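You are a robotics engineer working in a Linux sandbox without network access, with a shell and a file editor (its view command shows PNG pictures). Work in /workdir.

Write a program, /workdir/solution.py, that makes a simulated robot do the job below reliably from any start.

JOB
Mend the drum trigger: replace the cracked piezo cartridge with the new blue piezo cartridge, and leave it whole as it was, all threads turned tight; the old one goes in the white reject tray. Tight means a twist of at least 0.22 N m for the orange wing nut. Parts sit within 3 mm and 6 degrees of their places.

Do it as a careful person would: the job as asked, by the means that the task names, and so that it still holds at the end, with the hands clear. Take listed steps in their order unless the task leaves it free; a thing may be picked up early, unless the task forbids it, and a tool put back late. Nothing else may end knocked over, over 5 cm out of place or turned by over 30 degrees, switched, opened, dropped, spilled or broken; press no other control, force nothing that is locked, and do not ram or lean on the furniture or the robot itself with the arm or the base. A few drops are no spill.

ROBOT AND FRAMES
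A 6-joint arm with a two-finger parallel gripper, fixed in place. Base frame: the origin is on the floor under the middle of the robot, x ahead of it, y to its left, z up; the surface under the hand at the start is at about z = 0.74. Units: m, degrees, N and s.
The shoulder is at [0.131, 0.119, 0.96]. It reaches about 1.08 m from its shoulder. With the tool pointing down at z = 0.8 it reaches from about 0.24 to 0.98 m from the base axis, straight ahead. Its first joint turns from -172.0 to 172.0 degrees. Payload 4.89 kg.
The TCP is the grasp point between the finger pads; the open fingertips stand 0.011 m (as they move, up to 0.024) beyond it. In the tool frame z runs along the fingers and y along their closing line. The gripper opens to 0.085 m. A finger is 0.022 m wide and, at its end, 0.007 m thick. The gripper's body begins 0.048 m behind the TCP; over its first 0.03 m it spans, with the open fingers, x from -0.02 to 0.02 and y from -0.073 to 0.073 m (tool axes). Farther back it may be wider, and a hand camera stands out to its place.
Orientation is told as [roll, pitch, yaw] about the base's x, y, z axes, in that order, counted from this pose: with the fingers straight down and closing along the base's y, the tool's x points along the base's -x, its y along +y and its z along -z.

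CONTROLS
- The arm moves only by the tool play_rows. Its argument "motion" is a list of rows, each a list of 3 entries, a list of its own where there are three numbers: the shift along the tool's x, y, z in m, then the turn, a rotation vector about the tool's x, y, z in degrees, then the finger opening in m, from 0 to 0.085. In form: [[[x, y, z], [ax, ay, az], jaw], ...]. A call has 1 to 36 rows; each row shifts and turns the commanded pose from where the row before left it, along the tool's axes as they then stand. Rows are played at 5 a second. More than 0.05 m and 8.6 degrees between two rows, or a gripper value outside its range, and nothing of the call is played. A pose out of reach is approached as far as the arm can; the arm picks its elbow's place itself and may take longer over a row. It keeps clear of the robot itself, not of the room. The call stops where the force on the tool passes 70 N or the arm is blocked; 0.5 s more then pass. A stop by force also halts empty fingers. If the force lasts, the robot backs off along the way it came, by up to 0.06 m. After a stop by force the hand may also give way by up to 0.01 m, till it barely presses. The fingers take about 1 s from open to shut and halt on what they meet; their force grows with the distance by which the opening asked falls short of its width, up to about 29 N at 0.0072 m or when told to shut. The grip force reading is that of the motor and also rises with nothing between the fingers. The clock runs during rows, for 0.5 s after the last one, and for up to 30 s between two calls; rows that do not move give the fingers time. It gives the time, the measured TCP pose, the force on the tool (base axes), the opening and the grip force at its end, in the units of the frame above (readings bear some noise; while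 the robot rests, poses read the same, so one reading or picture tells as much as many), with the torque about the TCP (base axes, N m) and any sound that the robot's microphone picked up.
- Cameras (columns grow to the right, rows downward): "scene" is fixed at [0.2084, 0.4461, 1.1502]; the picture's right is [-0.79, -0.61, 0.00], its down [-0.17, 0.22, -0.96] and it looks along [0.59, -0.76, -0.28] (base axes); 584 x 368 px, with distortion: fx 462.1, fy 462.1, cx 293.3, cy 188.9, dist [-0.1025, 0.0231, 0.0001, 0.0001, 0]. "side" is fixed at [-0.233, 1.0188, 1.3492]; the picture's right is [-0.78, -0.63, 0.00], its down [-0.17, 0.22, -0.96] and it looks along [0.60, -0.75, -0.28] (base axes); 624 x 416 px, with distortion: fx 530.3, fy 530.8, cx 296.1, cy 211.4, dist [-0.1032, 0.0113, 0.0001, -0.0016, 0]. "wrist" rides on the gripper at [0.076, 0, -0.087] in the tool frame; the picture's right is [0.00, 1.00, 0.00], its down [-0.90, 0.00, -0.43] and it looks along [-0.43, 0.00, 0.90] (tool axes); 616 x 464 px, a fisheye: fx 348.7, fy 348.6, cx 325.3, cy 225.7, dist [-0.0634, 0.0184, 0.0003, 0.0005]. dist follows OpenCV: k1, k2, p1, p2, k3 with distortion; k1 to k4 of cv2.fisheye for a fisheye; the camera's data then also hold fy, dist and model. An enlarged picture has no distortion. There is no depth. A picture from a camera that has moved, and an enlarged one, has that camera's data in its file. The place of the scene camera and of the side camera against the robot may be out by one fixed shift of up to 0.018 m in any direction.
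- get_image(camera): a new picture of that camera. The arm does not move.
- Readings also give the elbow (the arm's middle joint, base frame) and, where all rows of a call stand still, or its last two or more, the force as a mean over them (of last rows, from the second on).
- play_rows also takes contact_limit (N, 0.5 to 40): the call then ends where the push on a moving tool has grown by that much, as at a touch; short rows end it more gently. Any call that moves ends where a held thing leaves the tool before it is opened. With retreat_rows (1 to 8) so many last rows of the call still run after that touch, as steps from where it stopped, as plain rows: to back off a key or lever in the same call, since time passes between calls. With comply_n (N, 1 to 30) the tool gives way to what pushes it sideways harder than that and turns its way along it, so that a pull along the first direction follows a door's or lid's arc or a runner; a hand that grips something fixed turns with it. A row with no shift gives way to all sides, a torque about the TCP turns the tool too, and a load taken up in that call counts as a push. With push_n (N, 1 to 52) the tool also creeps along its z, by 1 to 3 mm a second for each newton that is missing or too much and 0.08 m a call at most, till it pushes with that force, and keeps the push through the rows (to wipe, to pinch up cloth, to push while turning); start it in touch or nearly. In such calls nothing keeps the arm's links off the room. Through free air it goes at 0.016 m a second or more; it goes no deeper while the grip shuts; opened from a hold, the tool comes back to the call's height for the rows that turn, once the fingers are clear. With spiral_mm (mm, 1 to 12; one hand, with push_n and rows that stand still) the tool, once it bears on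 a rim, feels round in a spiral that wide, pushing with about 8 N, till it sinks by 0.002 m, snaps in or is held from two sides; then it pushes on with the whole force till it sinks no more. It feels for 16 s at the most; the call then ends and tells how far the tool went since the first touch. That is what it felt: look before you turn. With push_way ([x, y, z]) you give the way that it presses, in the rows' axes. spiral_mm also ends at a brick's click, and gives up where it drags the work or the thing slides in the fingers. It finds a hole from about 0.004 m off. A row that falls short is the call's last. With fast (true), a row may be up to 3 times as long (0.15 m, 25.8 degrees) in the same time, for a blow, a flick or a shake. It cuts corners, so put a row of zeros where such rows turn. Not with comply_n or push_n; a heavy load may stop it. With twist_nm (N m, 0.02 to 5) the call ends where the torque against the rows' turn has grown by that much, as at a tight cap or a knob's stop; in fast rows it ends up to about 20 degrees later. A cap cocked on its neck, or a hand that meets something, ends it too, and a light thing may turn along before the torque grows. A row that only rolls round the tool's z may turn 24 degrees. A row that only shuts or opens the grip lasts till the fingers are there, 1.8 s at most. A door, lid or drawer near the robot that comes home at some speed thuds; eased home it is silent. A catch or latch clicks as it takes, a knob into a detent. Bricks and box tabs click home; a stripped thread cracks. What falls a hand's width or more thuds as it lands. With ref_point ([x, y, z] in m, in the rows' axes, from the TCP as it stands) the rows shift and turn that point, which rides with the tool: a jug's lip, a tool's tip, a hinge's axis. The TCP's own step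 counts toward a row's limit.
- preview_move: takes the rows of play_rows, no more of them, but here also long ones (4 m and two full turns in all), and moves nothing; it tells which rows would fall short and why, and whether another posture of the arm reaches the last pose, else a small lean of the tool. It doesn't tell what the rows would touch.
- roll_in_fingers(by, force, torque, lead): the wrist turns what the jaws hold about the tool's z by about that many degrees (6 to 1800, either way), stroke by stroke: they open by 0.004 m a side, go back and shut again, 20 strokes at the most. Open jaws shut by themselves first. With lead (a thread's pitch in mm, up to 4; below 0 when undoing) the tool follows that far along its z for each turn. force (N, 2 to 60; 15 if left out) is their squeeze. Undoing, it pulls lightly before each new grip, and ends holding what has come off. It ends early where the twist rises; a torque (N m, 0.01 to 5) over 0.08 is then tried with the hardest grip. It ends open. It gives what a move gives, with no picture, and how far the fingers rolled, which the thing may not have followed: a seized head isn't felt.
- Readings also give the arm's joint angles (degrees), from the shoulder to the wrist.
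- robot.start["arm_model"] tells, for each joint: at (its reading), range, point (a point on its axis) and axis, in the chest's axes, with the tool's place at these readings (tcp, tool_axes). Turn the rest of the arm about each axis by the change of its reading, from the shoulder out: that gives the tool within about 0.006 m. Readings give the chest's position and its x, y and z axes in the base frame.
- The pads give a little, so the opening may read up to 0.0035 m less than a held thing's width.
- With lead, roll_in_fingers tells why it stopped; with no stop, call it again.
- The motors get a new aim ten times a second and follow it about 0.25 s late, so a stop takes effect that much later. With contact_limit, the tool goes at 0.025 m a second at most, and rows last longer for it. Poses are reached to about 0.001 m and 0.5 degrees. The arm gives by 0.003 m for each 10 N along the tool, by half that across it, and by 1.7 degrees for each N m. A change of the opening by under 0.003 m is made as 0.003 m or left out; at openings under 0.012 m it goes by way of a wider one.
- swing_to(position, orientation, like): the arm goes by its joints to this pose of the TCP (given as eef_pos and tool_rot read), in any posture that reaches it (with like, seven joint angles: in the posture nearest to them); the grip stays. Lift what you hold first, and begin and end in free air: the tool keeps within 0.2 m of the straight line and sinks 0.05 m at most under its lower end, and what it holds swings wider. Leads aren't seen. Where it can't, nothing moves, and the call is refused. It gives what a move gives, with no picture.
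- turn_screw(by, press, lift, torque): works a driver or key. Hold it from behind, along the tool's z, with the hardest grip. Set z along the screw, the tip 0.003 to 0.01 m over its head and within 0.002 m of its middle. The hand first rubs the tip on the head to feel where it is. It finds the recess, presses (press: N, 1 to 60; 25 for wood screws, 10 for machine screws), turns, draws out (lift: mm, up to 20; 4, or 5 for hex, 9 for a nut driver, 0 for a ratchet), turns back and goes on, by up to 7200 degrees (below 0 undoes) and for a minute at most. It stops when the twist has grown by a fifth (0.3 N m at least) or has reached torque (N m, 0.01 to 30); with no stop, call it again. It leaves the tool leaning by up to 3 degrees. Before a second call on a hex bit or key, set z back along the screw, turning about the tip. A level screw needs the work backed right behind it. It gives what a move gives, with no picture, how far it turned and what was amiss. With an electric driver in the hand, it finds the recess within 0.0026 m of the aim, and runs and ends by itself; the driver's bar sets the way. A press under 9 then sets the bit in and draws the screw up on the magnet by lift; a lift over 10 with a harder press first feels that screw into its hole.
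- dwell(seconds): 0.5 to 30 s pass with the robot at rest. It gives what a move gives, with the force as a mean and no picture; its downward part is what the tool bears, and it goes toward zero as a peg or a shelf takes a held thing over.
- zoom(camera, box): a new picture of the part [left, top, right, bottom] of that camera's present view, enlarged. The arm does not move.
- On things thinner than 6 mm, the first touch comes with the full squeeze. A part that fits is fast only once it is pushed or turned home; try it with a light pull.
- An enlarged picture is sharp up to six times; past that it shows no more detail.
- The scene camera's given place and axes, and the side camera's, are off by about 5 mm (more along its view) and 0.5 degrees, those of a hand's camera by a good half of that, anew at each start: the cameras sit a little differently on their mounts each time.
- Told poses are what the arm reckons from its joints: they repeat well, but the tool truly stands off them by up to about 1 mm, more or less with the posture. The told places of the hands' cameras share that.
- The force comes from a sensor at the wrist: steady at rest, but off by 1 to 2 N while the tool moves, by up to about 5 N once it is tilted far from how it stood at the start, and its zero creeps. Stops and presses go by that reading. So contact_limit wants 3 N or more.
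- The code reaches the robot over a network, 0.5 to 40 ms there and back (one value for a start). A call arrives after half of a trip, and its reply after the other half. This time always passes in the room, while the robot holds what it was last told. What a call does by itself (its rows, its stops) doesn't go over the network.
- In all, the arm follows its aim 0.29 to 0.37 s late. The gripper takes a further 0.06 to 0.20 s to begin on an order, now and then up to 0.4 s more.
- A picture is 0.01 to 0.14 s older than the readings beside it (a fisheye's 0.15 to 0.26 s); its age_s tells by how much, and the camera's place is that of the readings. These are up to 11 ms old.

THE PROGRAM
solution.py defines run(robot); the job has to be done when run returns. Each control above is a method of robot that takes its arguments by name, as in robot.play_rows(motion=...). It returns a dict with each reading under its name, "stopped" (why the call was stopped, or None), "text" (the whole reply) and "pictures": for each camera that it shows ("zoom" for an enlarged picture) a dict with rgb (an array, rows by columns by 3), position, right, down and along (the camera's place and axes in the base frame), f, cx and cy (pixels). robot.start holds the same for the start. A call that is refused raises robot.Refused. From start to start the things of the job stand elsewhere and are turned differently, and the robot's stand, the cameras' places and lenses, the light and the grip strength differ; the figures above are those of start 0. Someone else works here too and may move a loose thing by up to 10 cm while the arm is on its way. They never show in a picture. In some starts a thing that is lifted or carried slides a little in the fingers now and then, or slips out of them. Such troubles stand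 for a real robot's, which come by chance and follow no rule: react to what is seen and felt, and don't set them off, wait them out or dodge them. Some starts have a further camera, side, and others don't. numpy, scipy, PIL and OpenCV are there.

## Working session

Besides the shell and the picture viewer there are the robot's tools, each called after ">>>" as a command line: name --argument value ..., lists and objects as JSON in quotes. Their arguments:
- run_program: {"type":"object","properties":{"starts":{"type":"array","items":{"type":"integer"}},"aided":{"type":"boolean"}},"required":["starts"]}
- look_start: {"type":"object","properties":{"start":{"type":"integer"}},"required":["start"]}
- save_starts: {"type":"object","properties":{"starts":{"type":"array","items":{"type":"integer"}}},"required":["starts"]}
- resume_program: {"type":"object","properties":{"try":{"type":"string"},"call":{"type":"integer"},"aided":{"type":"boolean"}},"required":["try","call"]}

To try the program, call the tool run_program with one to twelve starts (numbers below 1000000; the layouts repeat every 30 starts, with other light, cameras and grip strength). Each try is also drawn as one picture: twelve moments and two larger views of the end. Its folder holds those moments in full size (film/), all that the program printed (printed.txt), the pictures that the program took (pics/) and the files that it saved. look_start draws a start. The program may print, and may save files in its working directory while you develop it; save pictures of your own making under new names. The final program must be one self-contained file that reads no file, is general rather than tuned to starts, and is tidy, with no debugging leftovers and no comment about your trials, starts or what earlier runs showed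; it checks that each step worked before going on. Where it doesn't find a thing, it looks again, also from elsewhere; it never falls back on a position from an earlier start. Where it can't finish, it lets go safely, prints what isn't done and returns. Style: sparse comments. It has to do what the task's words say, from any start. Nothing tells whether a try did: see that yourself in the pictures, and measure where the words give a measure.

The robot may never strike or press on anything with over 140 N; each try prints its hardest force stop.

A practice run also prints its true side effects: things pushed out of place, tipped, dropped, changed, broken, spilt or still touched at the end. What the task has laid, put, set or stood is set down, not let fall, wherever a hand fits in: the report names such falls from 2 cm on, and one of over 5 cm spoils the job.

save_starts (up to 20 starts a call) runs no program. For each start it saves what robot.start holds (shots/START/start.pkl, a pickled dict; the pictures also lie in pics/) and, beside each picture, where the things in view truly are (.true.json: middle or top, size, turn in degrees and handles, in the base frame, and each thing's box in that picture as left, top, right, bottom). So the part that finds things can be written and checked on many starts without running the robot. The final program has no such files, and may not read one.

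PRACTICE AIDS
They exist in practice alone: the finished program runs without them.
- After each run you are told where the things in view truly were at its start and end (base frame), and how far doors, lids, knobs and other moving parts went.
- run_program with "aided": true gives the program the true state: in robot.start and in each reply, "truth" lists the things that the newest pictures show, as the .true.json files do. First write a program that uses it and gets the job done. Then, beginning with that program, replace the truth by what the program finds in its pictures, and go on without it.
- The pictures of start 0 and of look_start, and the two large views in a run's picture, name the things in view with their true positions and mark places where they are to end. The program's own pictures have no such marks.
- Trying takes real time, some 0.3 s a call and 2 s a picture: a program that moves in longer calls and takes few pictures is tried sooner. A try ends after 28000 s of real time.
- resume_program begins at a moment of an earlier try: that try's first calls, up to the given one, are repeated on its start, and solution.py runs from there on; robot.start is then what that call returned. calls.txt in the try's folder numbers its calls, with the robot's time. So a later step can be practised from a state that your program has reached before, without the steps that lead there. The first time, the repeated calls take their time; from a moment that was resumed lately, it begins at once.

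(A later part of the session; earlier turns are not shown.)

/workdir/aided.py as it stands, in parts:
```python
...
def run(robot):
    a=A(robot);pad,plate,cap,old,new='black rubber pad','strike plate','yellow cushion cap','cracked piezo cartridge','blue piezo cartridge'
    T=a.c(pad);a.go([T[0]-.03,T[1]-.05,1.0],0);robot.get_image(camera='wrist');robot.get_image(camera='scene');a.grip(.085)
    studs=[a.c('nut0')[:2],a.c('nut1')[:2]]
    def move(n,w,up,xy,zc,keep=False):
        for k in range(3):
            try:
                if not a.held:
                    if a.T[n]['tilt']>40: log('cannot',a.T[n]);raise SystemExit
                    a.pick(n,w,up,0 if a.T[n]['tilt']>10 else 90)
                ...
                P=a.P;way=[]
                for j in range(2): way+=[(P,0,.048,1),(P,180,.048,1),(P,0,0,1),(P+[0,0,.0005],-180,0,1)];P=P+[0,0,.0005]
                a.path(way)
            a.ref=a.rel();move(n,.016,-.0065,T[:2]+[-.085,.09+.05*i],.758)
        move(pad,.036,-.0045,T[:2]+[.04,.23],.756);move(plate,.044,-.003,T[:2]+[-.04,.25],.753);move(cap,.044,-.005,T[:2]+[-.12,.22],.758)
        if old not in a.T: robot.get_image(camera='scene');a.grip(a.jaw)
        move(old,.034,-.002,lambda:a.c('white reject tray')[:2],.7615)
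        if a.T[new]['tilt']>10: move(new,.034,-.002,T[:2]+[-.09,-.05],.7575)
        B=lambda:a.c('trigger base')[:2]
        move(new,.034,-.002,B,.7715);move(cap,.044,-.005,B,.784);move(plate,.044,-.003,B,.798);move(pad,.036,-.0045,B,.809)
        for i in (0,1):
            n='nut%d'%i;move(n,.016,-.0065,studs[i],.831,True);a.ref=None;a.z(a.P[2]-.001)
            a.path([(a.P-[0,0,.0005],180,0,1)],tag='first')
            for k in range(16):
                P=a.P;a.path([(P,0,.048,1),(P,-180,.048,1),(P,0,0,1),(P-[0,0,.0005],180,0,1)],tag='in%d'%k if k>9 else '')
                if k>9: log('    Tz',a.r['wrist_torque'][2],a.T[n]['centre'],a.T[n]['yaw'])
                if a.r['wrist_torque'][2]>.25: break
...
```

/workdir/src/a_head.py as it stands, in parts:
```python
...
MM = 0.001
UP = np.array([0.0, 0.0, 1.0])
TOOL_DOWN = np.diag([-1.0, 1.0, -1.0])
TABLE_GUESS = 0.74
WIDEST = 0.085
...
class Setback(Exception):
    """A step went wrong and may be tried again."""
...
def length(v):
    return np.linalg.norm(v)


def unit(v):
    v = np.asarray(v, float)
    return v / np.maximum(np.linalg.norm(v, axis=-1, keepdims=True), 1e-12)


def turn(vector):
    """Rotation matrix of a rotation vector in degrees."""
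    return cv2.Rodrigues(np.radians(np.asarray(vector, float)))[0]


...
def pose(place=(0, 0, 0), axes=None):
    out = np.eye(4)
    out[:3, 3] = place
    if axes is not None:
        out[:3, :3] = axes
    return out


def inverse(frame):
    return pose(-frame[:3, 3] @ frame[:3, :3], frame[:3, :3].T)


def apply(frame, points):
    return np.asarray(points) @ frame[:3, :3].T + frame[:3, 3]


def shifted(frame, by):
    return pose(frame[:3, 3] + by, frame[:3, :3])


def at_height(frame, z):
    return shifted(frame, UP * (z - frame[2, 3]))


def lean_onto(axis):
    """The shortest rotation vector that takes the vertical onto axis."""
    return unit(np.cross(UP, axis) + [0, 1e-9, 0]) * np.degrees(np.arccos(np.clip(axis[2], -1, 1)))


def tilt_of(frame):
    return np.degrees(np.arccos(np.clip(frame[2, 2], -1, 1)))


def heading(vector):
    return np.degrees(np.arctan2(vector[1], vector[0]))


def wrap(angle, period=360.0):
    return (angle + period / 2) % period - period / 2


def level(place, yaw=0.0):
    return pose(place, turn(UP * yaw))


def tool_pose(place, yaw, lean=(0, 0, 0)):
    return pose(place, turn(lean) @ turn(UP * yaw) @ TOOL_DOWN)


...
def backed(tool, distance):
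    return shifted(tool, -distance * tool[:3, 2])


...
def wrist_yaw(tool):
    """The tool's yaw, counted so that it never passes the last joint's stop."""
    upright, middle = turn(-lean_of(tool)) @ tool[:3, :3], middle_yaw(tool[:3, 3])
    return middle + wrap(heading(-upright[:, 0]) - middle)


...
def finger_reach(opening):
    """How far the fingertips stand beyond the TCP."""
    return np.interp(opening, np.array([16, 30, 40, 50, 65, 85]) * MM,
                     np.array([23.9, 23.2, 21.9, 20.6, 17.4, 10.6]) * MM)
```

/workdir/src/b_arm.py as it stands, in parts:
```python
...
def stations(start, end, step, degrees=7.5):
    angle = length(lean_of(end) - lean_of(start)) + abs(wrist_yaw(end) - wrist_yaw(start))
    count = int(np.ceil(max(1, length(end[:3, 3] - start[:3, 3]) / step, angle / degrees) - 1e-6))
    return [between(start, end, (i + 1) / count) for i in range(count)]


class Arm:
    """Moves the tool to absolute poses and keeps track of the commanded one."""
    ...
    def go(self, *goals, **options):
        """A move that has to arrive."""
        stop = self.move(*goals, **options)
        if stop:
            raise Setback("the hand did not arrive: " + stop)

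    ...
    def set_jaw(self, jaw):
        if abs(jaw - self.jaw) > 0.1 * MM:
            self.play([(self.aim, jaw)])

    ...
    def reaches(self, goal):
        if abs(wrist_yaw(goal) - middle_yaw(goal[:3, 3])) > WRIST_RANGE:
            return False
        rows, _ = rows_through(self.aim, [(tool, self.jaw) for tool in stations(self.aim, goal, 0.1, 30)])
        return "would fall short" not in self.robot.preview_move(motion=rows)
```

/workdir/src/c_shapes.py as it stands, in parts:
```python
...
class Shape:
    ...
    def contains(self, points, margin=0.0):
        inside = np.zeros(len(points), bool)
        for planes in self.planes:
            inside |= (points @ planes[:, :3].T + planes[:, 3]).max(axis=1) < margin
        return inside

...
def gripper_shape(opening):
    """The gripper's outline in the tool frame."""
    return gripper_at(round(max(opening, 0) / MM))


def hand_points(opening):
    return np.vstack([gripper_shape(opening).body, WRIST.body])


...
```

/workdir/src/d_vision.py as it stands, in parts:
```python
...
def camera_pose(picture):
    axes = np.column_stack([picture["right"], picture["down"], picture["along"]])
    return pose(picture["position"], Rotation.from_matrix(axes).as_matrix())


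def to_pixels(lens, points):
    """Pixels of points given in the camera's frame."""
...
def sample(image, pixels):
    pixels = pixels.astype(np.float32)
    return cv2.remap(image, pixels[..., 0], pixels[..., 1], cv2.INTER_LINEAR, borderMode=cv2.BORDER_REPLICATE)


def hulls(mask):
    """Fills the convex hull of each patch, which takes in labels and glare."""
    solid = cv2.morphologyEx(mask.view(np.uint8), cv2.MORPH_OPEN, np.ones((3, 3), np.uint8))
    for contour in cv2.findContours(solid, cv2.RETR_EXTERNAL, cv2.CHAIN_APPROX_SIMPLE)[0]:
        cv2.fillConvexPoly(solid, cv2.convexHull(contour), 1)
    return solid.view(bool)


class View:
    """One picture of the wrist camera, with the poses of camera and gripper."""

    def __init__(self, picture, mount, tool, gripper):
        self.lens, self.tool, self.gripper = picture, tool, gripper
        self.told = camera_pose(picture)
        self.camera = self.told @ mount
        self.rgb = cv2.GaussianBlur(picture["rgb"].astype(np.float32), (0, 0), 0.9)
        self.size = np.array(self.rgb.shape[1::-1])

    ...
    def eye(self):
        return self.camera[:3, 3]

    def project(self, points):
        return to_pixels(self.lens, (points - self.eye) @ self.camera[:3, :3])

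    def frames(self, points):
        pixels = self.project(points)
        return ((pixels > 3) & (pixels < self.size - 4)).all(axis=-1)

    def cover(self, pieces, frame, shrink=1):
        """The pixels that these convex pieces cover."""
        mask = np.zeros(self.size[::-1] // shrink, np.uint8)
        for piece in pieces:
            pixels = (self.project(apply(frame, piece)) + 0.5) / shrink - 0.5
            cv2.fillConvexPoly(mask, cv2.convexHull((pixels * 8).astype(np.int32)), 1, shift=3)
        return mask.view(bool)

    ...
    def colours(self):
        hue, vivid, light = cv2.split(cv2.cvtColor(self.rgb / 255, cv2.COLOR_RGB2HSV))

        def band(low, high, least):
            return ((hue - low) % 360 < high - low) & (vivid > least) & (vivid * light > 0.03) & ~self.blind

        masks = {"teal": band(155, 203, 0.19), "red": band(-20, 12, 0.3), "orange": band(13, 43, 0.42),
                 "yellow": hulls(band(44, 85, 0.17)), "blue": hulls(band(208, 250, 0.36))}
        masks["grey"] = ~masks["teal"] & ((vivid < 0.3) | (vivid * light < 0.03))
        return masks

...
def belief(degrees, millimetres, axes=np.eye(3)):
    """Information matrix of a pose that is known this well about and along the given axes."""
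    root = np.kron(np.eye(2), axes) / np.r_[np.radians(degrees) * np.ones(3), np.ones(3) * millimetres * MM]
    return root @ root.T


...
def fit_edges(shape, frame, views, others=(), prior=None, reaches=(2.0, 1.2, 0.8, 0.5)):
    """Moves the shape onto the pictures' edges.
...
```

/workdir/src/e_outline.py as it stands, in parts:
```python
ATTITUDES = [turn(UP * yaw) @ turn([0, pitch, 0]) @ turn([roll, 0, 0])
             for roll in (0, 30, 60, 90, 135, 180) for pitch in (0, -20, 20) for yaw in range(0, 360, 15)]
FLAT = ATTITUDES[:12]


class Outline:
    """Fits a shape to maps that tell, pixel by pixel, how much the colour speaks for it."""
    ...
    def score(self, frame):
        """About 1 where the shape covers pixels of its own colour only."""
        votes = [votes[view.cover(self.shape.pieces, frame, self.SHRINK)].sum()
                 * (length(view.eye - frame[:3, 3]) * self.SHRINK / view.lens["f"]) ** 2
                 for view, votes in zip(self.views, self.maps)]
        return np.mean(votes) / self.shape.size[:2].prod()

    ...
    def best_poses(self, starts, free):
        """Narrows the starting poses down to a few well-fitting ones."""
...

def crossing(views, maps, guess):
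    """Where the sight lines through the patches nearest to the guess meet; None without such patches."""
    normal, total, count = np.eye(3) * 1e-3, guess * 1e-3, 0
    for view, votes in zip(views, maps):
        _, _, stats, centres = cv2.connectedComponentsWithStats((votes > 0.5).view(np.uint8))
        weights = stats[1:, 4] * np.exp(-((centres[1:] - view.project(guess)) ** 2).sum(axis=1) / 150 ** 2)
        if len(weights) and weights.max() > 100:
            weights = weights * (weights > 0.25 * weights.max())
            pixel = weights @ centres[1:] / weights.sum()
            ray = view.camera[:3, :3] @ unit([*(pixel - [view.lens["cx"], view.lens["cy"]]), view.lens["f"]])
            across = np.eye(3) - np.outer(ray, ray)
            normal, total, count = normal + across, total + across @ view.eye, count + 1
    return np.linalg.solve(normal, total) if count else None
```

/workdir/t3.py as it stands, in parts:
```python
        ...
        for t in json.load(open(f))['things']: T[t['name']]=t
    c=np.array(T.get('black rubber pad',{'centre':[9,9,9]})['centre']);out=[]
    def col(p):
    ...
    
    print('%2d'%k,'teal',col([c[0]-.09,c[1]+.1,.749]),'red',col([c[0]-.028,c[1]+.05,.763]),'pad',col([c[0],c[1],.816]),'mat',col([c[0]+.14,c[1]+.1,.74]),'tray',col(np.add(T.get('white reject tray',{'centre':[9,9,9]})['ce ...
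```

View /workdir/v/m.png

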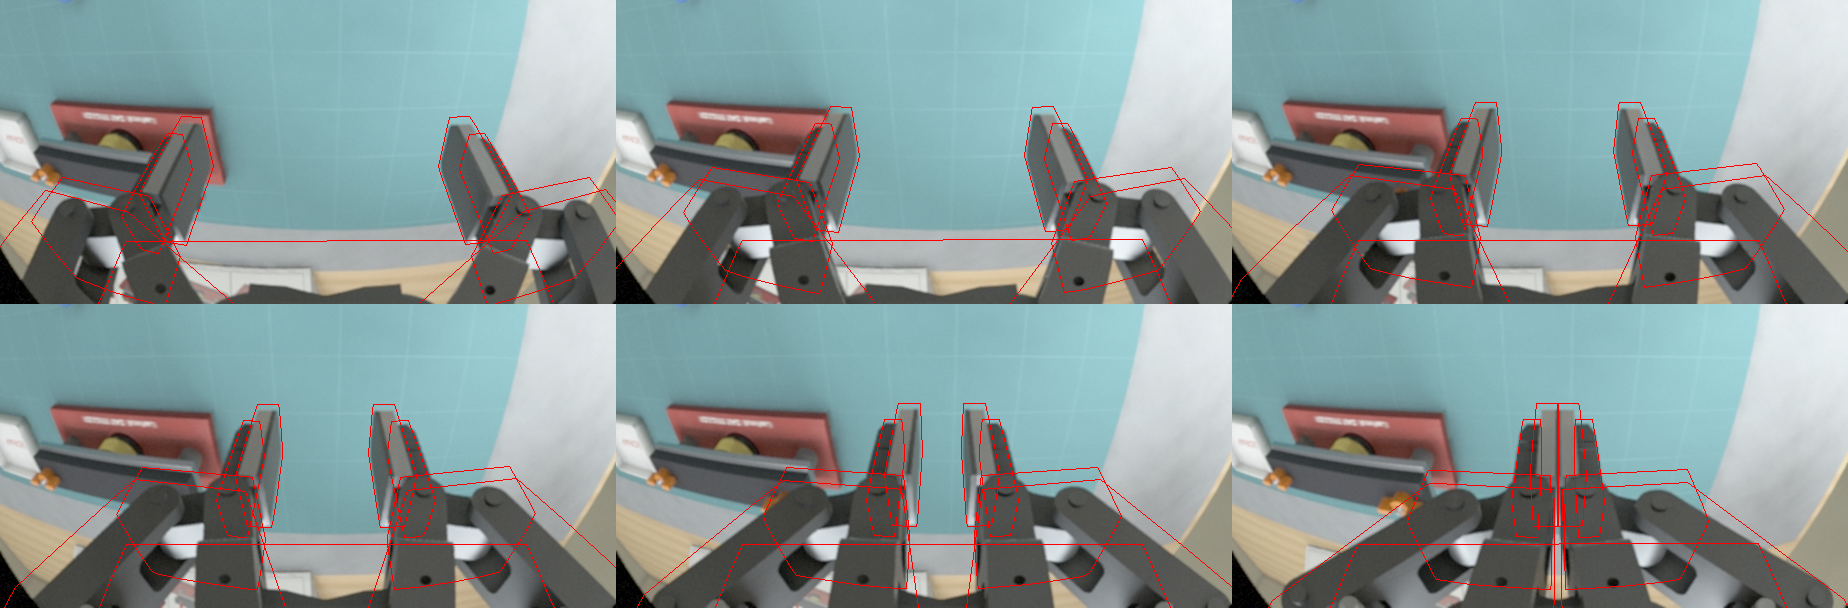

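```bash
cd /workdir; cat > t6.py <<'E'
exec(open('dev.py').read())
G=gripper_shape(.085)
def tool(st): return pose(st['eef_pos'],Rotation.from_euler('xyz',st['tool_rot'],degrees=True).as_matrix()@TOOL_DOWN)
for k in range(20):
    st=pickle.load(open(f'shots/{k}/start.pkl','rb'));v=View(st['pictures']['wrist'],np.eye(4),tool(st),G)
    hue,sat,val=cv2.split(cv2.cvtColor(v.rgb/255,cv2.COLOR_RGB2HSV))
    t=v.colours['teal']&(sat>.22);n,l,s,_=cv2.connectedComponentsWithStats(t.view(np.uint8));t=l==1+s[1:,4].argmax()
    u=t&(val<.97);c=np.median(v.rgb[u]/v.rgb[u][:,1:2],0)
    H=cv2.dilate(hulls(t).view(np.uint8),np.ones((31,31),np.uint8))-cv2.dilate(hulls(t).view(np.uint8),np.ones((15,15),np.uint8))
    m=(H>0)&(sat<.25)&(val<.97)&(val>.35)&~v.blind;g=np.median(v.rgb[m]/v.rgb[m][:,1:2],0)
    fing=v.blind&(val<.4)&(val>.1);f=np.median(v.rgb[fing]/v.rgb[fing][:,1:2],0)
    print(k,'teal',c,'clipped %.2f'%(1-u.sum()/t.sum()),'mat',g,'mat/teal',g/c,'fing',f)
E
python3 t6.py
```

```text
0 teal [0.61 1.   1.04] clipped 0.00 mat [0.96 1.   1.01] mat/teal [1.56 1.   0.97] fing [0.99 1.   0.92]
1 teal [0.69 1.   0.98] clipped 0.00 mat [1.02 1.   0.95] mat/teal [1.49 1.   0.97] fing [1.05 1.   0.84]
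2 teal [0.66 1.   1.02] clipped 0.00 mat [1.   1.   0.99] mat/teal [1.51 1.   0.97] fing [1.02 1.   0.93]
3 teal [0.6  1.   1.07] clipped 0.00 mat [0.92 1.   1.03] mat/teal [1.54 1.   0.97] fing [0.95 1.   0.97]
4 teal [0.63 1.   1.04] clipped 0.05 mat [0.98 1.   1.01] mat/teal [1.55 1.   0.97] fing [0.99 1.   0.93]
5 teal [0.66 1.   0.99] clipped 0.00 mat [1.   1.   0.96] mat/teal [1.51 1.   0.97] fing [0.99 1.   0.94]
6 teal [0.66 1.   1.02] clipped 0.00 mat [1. 1. 1.] mat/teal [1.51 1.   0.97] fing [1.04 1.   0.91]
7 teal [0.67 1.   0.98] clipped 0.13 mat [1.   1.   0.95] mat/teal [1.49 1.   0.97] fing [1.   1.   0.92]
8 teal [0.66 1.   0.98] clipped 0.00 mat [1.02 1.   0.95] mat/teal [1.55 1.   0.97] fing [0.97 1.   0.98]
9 teal [0.61 1.   1.03] clipped 0.00 mat [0.96 1.   0.98] mat/teal [1.58 1.   0.95] fing [0.92 1.   0.96]
10 teal [0.64 1.   1.  ] clipped 0.00 mat [0.97 1.   0.97] mat/teal [1.51 1.   0.98] fing [0.96 1.   0.94]
11 teal [0.63 1.   1.04] clipped 0.01 mat [0.96 1.   1.01] mat/teal [1.51 1.   0.97] fing [0.97 1.   0.96]
12 teal [0.6  1.   1.07] clipped 0.30 mat [0.91 1.   1.04] mat/teal [1.52 1.   0.97] fing [0.89 1.   1.01]
13 teal [0.6  1.   1.07] clipped 0.00 mat [0.93 1.   1.02] mat/teal [1.56 1.   0.96] fing [0.91 1.   0.99]
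14 teal [0.63 1.   1.06] clipped 0.06 mat [0.97 1.   1.02] mat/teal [1.55 1.   0.96] fing [0.95 1.   0.99]
15 teal [0.62 1.   1.06] clipped 0.00 mat [0.95 1.   1.03] mat/teal [1.52 1.   0.97] fing [0.9  1.   1.07]
16 teal [0.66 1.   1.06] clipped 0.00 mat [1.03 1.   1.02] mat/teal [1.57 1.   0.96] fing [1.06 1.   0.98]
17 teal [0.66 1.   1.01] clipped 0.00 mat [0.99 1.   0.98] mat/teal [1.51 1.   0.98] fing [1.   1.   0.92]
18 teal [0.57 1.   1.09] clipped 0.00 mat [0.89 1.   1.05] mat/teal [1.55 1.   0.97] fing [0.89 1.   1.01]
19 teal [0.59 1.   1.11] clipped 0.01 mat [0.94 1.   1.06] mat/teal [1.58 1.   0.95] fing [0.9  1.   1.05]
```

```bash
cd /workdir; python3 - <<'E'
s=open('src/d_vision.py').read()
s=s.replace("def __init__(self, picture, mount, tool, gripper):","def __init__(self, picture, mount, tool, gripper, tint=1.0):")
s=s.replace('self.rgb = cv2.GaussianBlur(picture["rgb"].astype(np.float32), (0, 0), 0.9)','self.rgb = cv2.GaussianBlur((picture["rgb"] / tint).astype(np.float32), (0, 0), 0.9)')
s=s.replace('band(155, 203, 0.19)','band(160, 203, 0.19)')
open('src/d_vision.py','w').write(s)
E
cat > src/f_bench.py <<'E'
# ---------------------------------------------------------------- the bench and the things on it

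BOARD_THICKNESS = 9 * MM
BOARD_COLOUR = np.array([0.653, 1.0, 1.03])
THREAD_START = 6 * MM


class Thing:
    """Something that has to be found. A part also has a seat on the trigger's base, and a depth
    to which the fingertips may pass its middle."""

    def __init__(self, name, shape, colours, seat=None, depth=0.0):
        self.name, self.shape, self.colours = name, shape, colours
        self.seat = seat and pose(np.array(seat) * MM)
        self.depth = depth * MM
        self.pose = self.last_place = None
        self.tight = False

    @property
    def place(self):
        return apply(self.pose, self.shape.middle)

    @property
    def round(self):
        return self.shape in (CARTRIDGE, CAP)

    def lose(self):
        if self.pose is not None:
            self.last_place, self.pose, self.tight = self.place, None, False


class Relief:
    """Map of how high things stand on the bench, with each of them grown sideways by a margin."""

    CELL = 2 * MM

    def __init__(self, bench, margin, without=()):
        self.origin = bench.board[:2, 3] - [0.4, 0.6]
        self.cells = np.stack(np.mgrid[:400, :600], -1) * self.CELL + self.origin
        self.on_board = (np.abs((self.cells - bench.board[:2, 3]) @ bench.board[:2, :2]) < bench.half).all(axis=2)
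        self.top = np.where(self.on_board, bench.z, bench.z - BOARD_THICKNESS).astype(np.float32)
        for shape, frame in bench.placed(*without):
            for corners, planes in zip(shape.pieces, shape.planes):
                self.add(apply(frame, corners), planes @ inverse(frame))
        size = 2 * round(margin / self.CELL) + 1
        self.top = cv2.dilate(self.top, cv2.getStructuringElement(cv2.MORPH_ELLIPSE, (size, size)))

    def index(self, points):
        cells = np.round((points[..., :2] - self.origin) / self.CELL).astype(int)
        return tuple(np.moveaxis(np.clip(cells, 0, np.subtract(self.top.shape, 1)), -1, 0))

    def add(self, corners, planes):
        window = tuple(slice(index.min(), index.max() + 1) for index in self.index(corners))
        slope = np.where(np.abs(planes[:, 2]) < 1e-6, 1e-6, planes[:, 2])
        heights = -(self.cells[window] @ planes[:, :2].T + planes[:, 3]) / slope
        top, bottom = heights[..., slope > 0].min(axis=2), heights[..., slope < 0].max(axis=2)
        self.top[window] = np.maximum(self.top[window], np.where(top >= bottom, top, 0))

    def overlap(self, frame, points):
        """How far the points have to be raised to clear everything."""
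        points = apply(frame, points)
        return (self.top[self.index(points)] - points[:, 2]).max()

    def room(self):
        """For each cell, the distance to the nearest thing or edge of the board."""
        free = self.on_board & (self.top < self.top[self.on_board].min() + 1 * MM)
        return cv2.distanceTransform(free.view(np.uint8), cv2.DIST_L2, 5) * self.CELL


class Bench:
    def __init__(self):
        self.board, self.half = pose(UP * (TABLE_GUESS + BOARD_THICKNESS)), None
        self.base = Thing("trigger base", BASE, ["red"])
        self.tray = Thing("reject tray", TRAY, ["grey"])
        self.old = Thing("cracked cartridge", CARTRIDGE, ["grey", "orange", "yellow"], (0, 0, 22.5), 2.7)
        self.new = Thing("new cartridge", CARTRIDGE, ["blue"], (0, 0, 22.5), 2.7)
        self.cap = Thing("cushion cap", CAP, ["yellow"], (0, 0, 35), 5.5)
        self.plate = Thing("strike plate", PLATE, ["grey"], (0, 0, 49), 2.6)
        self.pad = Thing("rubber pad", PAD, ["grey"], (0, 0, 60), 5.3)
        self.nuts = [Thing("first wing nut", NUT, ["orange"], (72, 0, 76), 7.3),
                     Thing("second wing nut", NUT, ["orange"], (-72, 0, 76), 7.3)]
        self.stack = [self.new, self.cap, self.plate, self.pad, *self.nuts]
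        self.parts = [self.old, *self.stack]
        self.things = [self.base, self.tray, *self.parts]

    @property
    def z(self):
        return self.board[2, 3]

    def known(self, *without):
        return [thing for thing in self.things if thing.pose is not None and thing not in without]

    def placed(self, *without):
        return [(thing.shape, thing.pose) for thing in self.known(*without)]

    def seated(self, part):
        if part.seat is None or part.pose is None or self.base.pose is None:
            return False
        off = inverse(self.base.pose @ part.seat) @ part.pose
        headroom = 11 * MM if part.shape is NUT else 2.5 * MM
        aligned = part.round or part.shape is NUT or abs(wrap(heading(off[:3, 0]), 180)) < 3
        return length(off[:2, 3]) < 2.7 * MM and -2.5 * MM < off[2, 3] < headroom and tilt_of(off) < 5 and aligned

    def over(self, part, other, margin):
        """Whether the part's middle lies within the other's outline, grown by margin."""
        if part.pose is None or other.pose is None:
            return False
        return (np.abs(apply(inverse(other.pose), part.place)[:2]) < other.shape.size[:2] / 2 + margin).all()

    def in_the_way(self, part):
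        """Whether a part lies on the trigger elsewhere than in its seat."""
        if part.pose is None or self.seated(part):
            return False
        points = apply(inverse(self.base.pose) @ part.pose, part.shape.body)
        return (np.abs(points[:, :2]) < BASE.size[:2] / 2 - 1.5 * MM).all(axis=1).any()

    def discarded(self):
        return self.over(self.old, self.tray, -10 * MM) and self.old.place[2] < self.tray.pose[2, 3] + 12 * MM

    def move_base(self, frame):
        for part in [part for part in self.parts if self.seated(part)]:
            part.pose = frame @ inverse(self.base.pose) @ part.pose
        self.base.pose = frame

    def votes(self, view, thing):
        """For each pixel, from -1 to 1, how much it speaks for being part of the thing."""
        mine = np.any([view.colours[colour] for colour in thing.colours], axis=0)
        votes = np.where(mine, 1, -1).astype(np.float32)
        drab = "grey" in thing.colours
        weak = view.colours["grey"] if drab else mine
        if thing is self.base:
            votes[view.colours["grey"]] = 0
        for other in self.known(thing):
            pieces = other.shape.wires[1:] if other is self.base else other.shape.wires
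            covered = view.cover(pieces, other.pose)
            votes[covered & ~mine] = -0.3
            if other is self.tray and drab:
                self.vote_by_contrast(view, votes, covered & weak)
            elif drab or other.shape in (CARTRIDGE, thing.shape):
                votes[covered & mine] = 0.25
        if drab:
            outline = np.vstack([np.linspace([-1, side], [1, side], 30) for side in (-1, 1)]) * (self.half - 3 * MM)
            self.vote_by_contrast(view, votes, ~view.cover([np.c_[outline, np.zeros(60)]], self.board) & mine)
        votes[view.blind] = 0
        return votes

    @staticmethod
    def vote_by_contrast(view, votes, region):
        """On a grey ground, a grey thing shows only by being lighter or darker."""
        region = region & ~view.blind
        if region.any():
            light = view.rgb.sum(axis=2)[region] + 20
            votes[region] = np.where(np.abs(np.log(light / np.median(light))) > 0.35, 0.4, -0.02)

    def purity(self, view, thing):
        """The share of the thing's outline that shows its colour, as far as the view can tell."""
        votes = self.votes(view, thing)[view.cover(thing.shape.wires, thing.pose)]
        return (votes.clip(0).sum() + 20) / (np.abs(votes).sum() + 20)

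    def plan_view(self, view, image, z, middle, half, cell):
        """The image as seen from straight above at height z, and the place of each of its cells."""
        axes = [np.arange(-extent, extent, cell) + centre for centre, extent in zip(middle, half)]
        points = np.stack(np.meshgrid(*axes, [z], indexing="ij"), -1)[:, :, 0]
        return sample(image.astype(np.float32), view.project(points)) * view.frames(points), points

    def sightings(self, view, thing, least):
        """Places where the view shows a patch that could be the thing, the likeliest first."""
        half = np.abs(self.board[:2, :2]) @ self.half + 0.11
        votes, points = self.plan_view(view, self.votes(view, thing), self.z + 8 * MM, self.board[:2, 3], half, 2 * MM)
        patches = cv2.morphologyEx((votes > least).view(np.uint8), cv2.MORPH_OPEN, np.ones((3, 3), np.uint8))
        count, labels, stats, _ = cv2.connectedComponentsWithStats(patches)
        found = []
        for label in range(1, count):
            share = stats[label, cv2.CC_STAT_AREA] * (2 * MM) ** 2 / thing.shape.size[:2].prod()
            if 0.08 < share < 4:
                place = points[labels == label].mean(axis=0)
                away = 0 if thing.last_place is None else length(place - thing.last_place)
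                found.append((abs(np.log(share / 0.8)) + away / 0.1, place))
        return [place for _, place in sorted(found, key=lambda item: item[0])]


# ---------------------------------------------------------------- choosing grasps and resting places

Grasp = namedtuple("Grasp", "tool width opening square")


def closing_lines(part):
    """Directions along which the jaws can take the part, each with a cost."""
    x, y, z = part.pose[:3, :3].T
    if part.round:
        lines = [np.cross(z, turn(UP * yaw)[0]) for yaw in range(0, 180, 15)] + [np.cross(z, UP) * 3]
        return [(unit(line), 0) for line in lines if length(line) > 0.5]
    if part.shape is NUT:
        return [(y, 0), (x, 1)] + ([(unit(x * [1, 1, 0]), 0.5)] if 0.1 < abs(x[2]) < 0.45 else [])
    return [(y, 0), (z, 1)]


def approaches(part):
    """Tool poses with the TCP on the part's middle line: (cost, pose, whether it comes square from above)."""
    up, found = part.pose[:3, 2], []
    offsets = (0, -15, 15, -30, 30, -50, 50) if part.shape in (PLATE, PAD) else (0,)
    for line, cost in [(side * line, cost) for line, cost in closing_lines(part) for side in (1, -1)]:
        if abs(line[2]) > 0.75:
            continue
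        plumb = unit(line * line[2] - UP)
        wanted = np.degrees(np.arctan2(np.cross(plumb, -up) @ line, -plumb @ up)) * (abs(line @ up) < 0.7)
        for swing in {np.clip(wanted, -45, 45), *(np.array([30, 15, 0, -15]) * (1 if wanted > 0 else -1))}:
            way = turn(line * swing) @ plumb
            left = np.degrees(np.arccos(np.clip(-way @ up, -1, 1)))
            square = left < 1 and cost == 0
            for offset in offsets:
                tool = pose(apply(part.pose, [offset * MM, 0, 0]), np.column_stack([np.cross(line, way), line, way]))
                awkward = abs(wrist_yaw(tool) - 90) / 900 + max(0, abs(wrist_yaw(tool)) - 100) / 50
                found.append((cost + awkward + 3 * (not square) + left / 40 + 3 * abs(line[2]) + abs(offset) / 30,
                              tool, square))
    return sorted(found, key=lambda item: item[0])


def deepest_grasp(part, tool, square, relief):
    """The deepest grasp along this approach that clears the other things, with its cost; or None."""
    points = apply(inverse(tool) @ part.pose, part.shape.body)
    between_pads = points[np.abs(points[:, 0]) < 10 * MM]
    width = np.ptp(between_pads[:, 1])
    tool = shifted(tool, tool[:3, 1] * (between_pads[:, 1].min() + width / 2))
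    full = part.depth if square else 7 * MM
    for less in np.arange(0, 16) * MM:
        bite = between_pads[between_pads[:, 2] < full - less - 2.5 * MM]
        if not len(bite) or np.ptp(bite[:, 1]) < width - 1 * MM or width > WIDEST - 6 * MM:
            return None
        final = backed(tool, finger_reach(width) - full + less)
        if relief.overlap(final, hand_points(width)) > -1 * MM:
            continue
        for slack, cost in ((20, 0), (12, 0.4), (6, 1)):
            opening = min(width + slack * MM, WIDEST)
            if all(relief.overlap(backed(final, back), hand_points(opening)) < -1 * MM for back in (0, 0.02, 0.045)):
                if not gripper_shape(opening).contains(apply(inverse(final) @ part.pose, part.shape.body)).any():
                    return cost + less / (3 * MM), Grasp(final, width, opening, square)
    return None


def choose_grasp(part, relief, reaches):
    best, least = None, np.inf
    for cost, tool, square in approaches(part):
        if cost >= least:
            break
        found = deepest_grasp(part, tool, square, relief)
        if found and cost + found[0] < least and reaches(found[1].tool):
            best, least = found[1], cost + found[0]
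    return best


def righting_leans(offset, yaw):
    """Tool attitudes that set the held part upright, or as near as may be; the best first.

    A part that is held upside down is stood on edge, to be turned on from there."""
    tool = tool_pose((0, 0, 0), yaw)
    up = unit((tool @ offset)[:3, 2] + 0.002 * tool[:3, 0])
    need = length(lean_onto(up))
    need = min(need - 90 if need > 120 else need, 60)
    shares = np.linspace(need, 0, int(need / 7.5) + 2)[:-1]
    return [tool_pose((0, 0, 0), yaw, -unit(lean_onto(up)) * angle) for angle in shares]


def free_spots(bench, part, frame, room, relief):
    """Places on the board with room for the part in this attitude, and what each costs."""
    outline = apply(pose(axes=frame[:3, :3]), part.shape.body[::7])[:, :2]
    spots = relief.cells[::5, ::5][room[::5, ::5] > 20 * MM]
    gaps = room[relief.index(spots[:, None] + outline)].min(axis=1)
    spots, gaps = spots[gaps > 12 * MM], gaps[gaps > 12 * MM]
    costs = np.linalg.norm(spots - part.place[:2], axis=1) + 12 * (32 * MM - gaps).clip(0)
    beside = (spots - bench.base.pose[:2, 3]) @ bench.base.pose[:2, 0]
    costs += 0.15 * (np.abs(beside) < 0.135) * (part.shape not in (PLATE, PAD))
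    costs += 3 * (spots[:, 0] - bench.base.pose[0, 3]).clip(0)
    return [(costs[i], spots[i]) for i in np.argsort(costs)[:150:3]]


E
cat > src/g_finder.py <<'E'
# ---------------------------------------------------------------- moving and looking

CLEARANCE = 12 * MM
RESTING = belief([0.03, 0.03, 5], [3, 3, 0.03])


class Finder:
    """Carries the wrist camera about and keeps the knowledge of the bench up to date."""

    def __init__(self, robot):
        self.robot, self.arm, self.bench = robot, Arm(robot), Bench()
        self.lens = robot.get_image(camera="wrist")["pictures"]["wrist"]
        self.bracket = inverse(self.arm.tool) @ camera_pose(self.lens)
        self.mount, self.tint = np.eye(4), 1.0
        self.held = self.offset = None

    def cloud(self):
        """Points on the hand and on what it holds, in the tool frame."""
        if self.held:
            return np.vstack([hand_points(self.arm.width), apply(self.offset, self.held.shape.body)])
        return np.vstack([hand_points(self.arm.width), hand_points(self.arm.jaw)])

    def travel(self, goal):
        """Goes to goal, or to just above it, as low as the things under the way allow."""
        step, margin = (15 * MM, 10 * MM) if self.held else (25 * MM, 12 * MM)
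        path = [self.arm.aim] + stations(self.arm.aim, goal, step)
        relief, cloud = Relief(self.bench, margin, [self.held]), self.cloud()
        floor = np.array([tool[2, 3] + relief.overlap(tool, cloud) + CLEARANCE for tool in path])
        heights = [max(tool[2, 3], floor[max(i - 1, 0):i + 2].max()) for i, tool in enumerate(path)]
        if heights[0] > path[0][2, 3] + 2 * MM:
            self.arm.go(at_height(path[0], heights[0]), step=5 * MM, contact_limit=15)
        goals = [at_height(tool, z) for tool, z in zip(path[1:], heights[1:])]
        if max(goal[2, 3], floor[-1]) < heights[-1]:
            goals.append(at_height(goal, max(goal[2, 3], floor[-1])))
        self.arm.go(*goals, rest=2)

    def hover(self, place, height, yaw):
        """Brings the hand over a place, or as near to that as it reaches."""
        goals = (tool_pose(place + UP * height - unit(place * [1, 1, 0]) * back, yaw) for back in np.arange(8) * 0.03)
        goal = next(filter(self.arm.reaches, goals), None)
        if goal is None:
            raise Setback("the place is out of reach")
        self.travel(goal)
        if not self.held:
            self.arm.set_jaw(WIDEST)

    def view(self, picture):
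        if self.held:
            self.held.pose = self.arm.tool @ self.offset
        return View(picture, self.mount, self.arm.tool, gripper_shape(self.arm.width), self.tint)

    def glance(self):
        return self.view(self.robot.get_image(camera="wrist")["pictures"]["wrist"])

    def zoom(self, points, margin):
        points = apply(inverse(self.arm.tool @ self.bracket @ self.mount), points)
        pixels, border = to_pixels(self.lens, points), margin * self.lens["f"] / length(points.mean(axis=0))
        size = np.array(self.lens["rgb"].shape[1::-1])
        low = np.clip(pixels.min(axis=0) - border, 0, size - 60)
        high = np.clip(pixels.max(axis=0) + border, low + 60, size)
        return self.view(self.robot.zoom(camera="wrist", box=[int(v) for v in (*low, *high)])["pictures"]["zoom"])

    def lookouts(self):
        """Places, heights and yaws from which the board is surveyed."""
        middle, along = self.bench.board[:3, 3], np.array([0, 0.18, 0])
        yield middle - [0.03, 0, 0], 0.3, 0
        for side in (1, -1):
            yield middle + side * along, 0.22, -90 * side
            yield middle + side * along - [0.18, 0, 0], 0.2, 0
            yield middle + side * along * 1.3, 0.22, 90 * side

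    def find_board(self):
        bench, sweep = self.bench, [(0.55, 0.0), (0.5, 0.3), (0.5, -0.3)]
        for _ in range(9):
            view = self.glance()
            teal, points = bench.plan_view(view, view.colours["teal"], bench.z, (0.7, 0), (0.6, 0.9), 3 * MM)
            teal = cv2.morphologyEx((teal > 0.5).view(np.uint8), cv2.MORPH_OPEN, np.ones((5, 5), np.uint8))
            _, labels, stats, _ = cv2.connectedComponentsWithStats(teal)
            patch = points[labels == 1 + stats[1:, cv2.CC_STAT_AREA].argmax()] if len(stats) > 1 else []
            if len(patch) < 400:
                if not sweep:
                    break
                self.arm.go(tool_pose([*sweep.pop(0), bench.z + 0.33], 0), rest=2)
                continue
            middle, size, angle = cv2.minAreaRect(patch[:, :2].astype(np.float32))
            bench.board, bench.half = level([*middle, bench.z], angle), np.array(size) / 2 + 1.5 * MM
            shades = sample(view.rgb, view.project(patch[None, ::9]))[0] * self.tint
            shades = shades[shades.max(axis=1) <= max(245, np.percentile(shades.max(axis=1), 10))]
            self.tint = np.median(shades / shades[:, 1:2], axis=0) / BOARD_COLOUR
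            place, height, yaw = next(self.lookouts())
            if length(place + UP * height - self.arm.aim[:3, 3]) < 0.03:
                return
            self.arm.go(tool_pose(place + UP * height, yaw), rest=2)
        raise Setback("the repair board is not in sight")

    def views_of(self, place, radius, yaws, margin):
        """Enlarged pictures of a place, one for each yaw of the hand."""
        ball = place + radius * unit(box((-1, -1, -1), (1, 1, 1), 0.9))
        for yaw in sorted(yaws, reverse=bool(wrist_yaw(self.arm.aim) > 0)):
            self.hover(place, 0.075 + 0.9 * radius, yaw)
            yield self.zoom(ball, margin)

    def inspect(self, thing, place, least=0.5):
        """Looks at a place from three sides and fits the thing there, however it lies."""
        bench, shape = self.bench, thing.shape
        thing.lose()
        views, maps = [], []
        for view in self.views_of(place, shape.radius, (-75, 0, 75), 25 * MM):
            views.append(view)
            maps.append(bench.votes(view, thing))
        middle = crossing(views, [votes > least for votes in maps], place)
        if middle is None or length(middle - place) > shape.radius + 0.07:
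            return False
        outline, others = Outline(shape, views, maps), bench.placed(thing)
        if thing.seat is None:
            middle[2] = bench.z + shape.size[2] / 2 - shape.middle[2]
            starts = outline.best_poses([pose(middle, axes) for axes in FLAT], [2, 3, 4])
            fits = [fit_edges(shape, frame, views, others, (frame, RESTING), (4, 3, 2, 1.2, 0.8)) for frame in starts]
        else:
            starts = outline.best_poses([pose(middle, axes) for axes in ATTITUDES], range(6))
            starts += [frame @ OVERTURNED for frame in starts if thing.round]
            fits = [fit_edges(shape, frame, views, others, None, (3, 2, 2, 1.2, 0.8, 0.5)) for frame in starts]
        best = max(fits, key=lambda fit: fit.tally + 300 * outline.score(fit.pose))
        thing.pose = self.steadied(thing, best, views)
        if min(bench.purity(view, thing) for view in views) < 0.6 or (thing.seat is not None and best.support < 0.35):
            thing.pose = None
        return thing.pose is not None

    def steadied(self, thing, fit, views):
        """The fitted pose, made exactly level where the thing stands flat."""
        frame = fit.pose
        if thing.shape in (PLATE, PAD) and frame[2, 2] < 0:
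            frame = frame @ OVERTURNED
        if tilt_of(frame) > (1.5 if thing.shape in (PLATE, PAD) else 4):
            return frame
        frame = level(frame[:3, 3], heading(frame[:3, 0]))
        for ground in (self.bench.z, self.bench.z - BOARD_THICKNESS):
            z = ground - thing.shape.corners[:, 2].min()
            if abs(z - frame[2, 3]) < 2 * MM:
                frame = at_height(frame, z)
        return fit_edges(thing.shape, frame, views, self.bench.placed(thing), (frame, RESTING), (1.2, 0.8, 0.5)).pose

    def search(self, thing, view=None):
        """Looks for a thing in the given view, and then from all round the board."""
        thing.lose()
        tried, seen = [], []
        for lookout in [None] * (view is not None) + list(self.lookouts()):
            if lookout:
                self.hover(*lookout)
                view = self.glance()
            seen.append(view)
            if self.try_sightings(thing, view, 0.5, tried):
                return True
        return any(self.try_sightings(thing, view, 0.3, tried) for view in seen)

    def try_sightings(self, thing, view, least, tried):
        for place in self.bench.sightings(view, thing, least)[:2]:
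            if sum(length(place - other) < 0.02 for other in tried) < 2:
                tried.append(place)
                if self.inspect(thing, place, least):
                    return True
        return False

    def confirm(self, thing, limit=4 * MM):
        """Checks from where the hand is that the thing lies as believed, and refines its pose."""
        view = self.zoom(apply(thing.pose, thing.shape.corners), 7 * MM)
        fit = fit_edges(thing.shape, thing.pose, [view], self.bench.placed(thing), (thing.pose, RESTING),
                        (3, 2, 1.2, 0.8, 0.5))
        if fit.support < 0.4 or length(fit.pose[:3, 3] - thing.pose[:3, 3]) > limit:
            return False
        if thing is self.bench.base:
            self.bench.move_base(fit.pose)
        thing.pose = fit.pose
        return self.bench.purity(view, thing) > 0.6


E
cat >> src/e_outline.py <<'E'
E
python3 - <<'E'
s=open('/workdir/src/e_outline.py').read()
s=s.replace("FLAT = ATTITUDES[:12]\n","FLAT = ATTITUDES[:12]\nOVERTURNED = pose(axes=turn([180, 0, 0]))\n")
s=s.replace("def crossing(views, maps, guess):","def crossing(views, masks, guess):").replace("for view, votes in zip(views, maps):\n        _, _, stats, centres = cv2.connectedComponentsWithStats((votes > 0.5).view(np.uint8))","for view, mask in zip(views, masks):\n        _, _, stats, centres = cv2.connectedComponentsWithStats(mask.view(np.uint8))")
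open('/workdir/src/e_outline.py','w').write(s)
E
```

```text
(no output)
```

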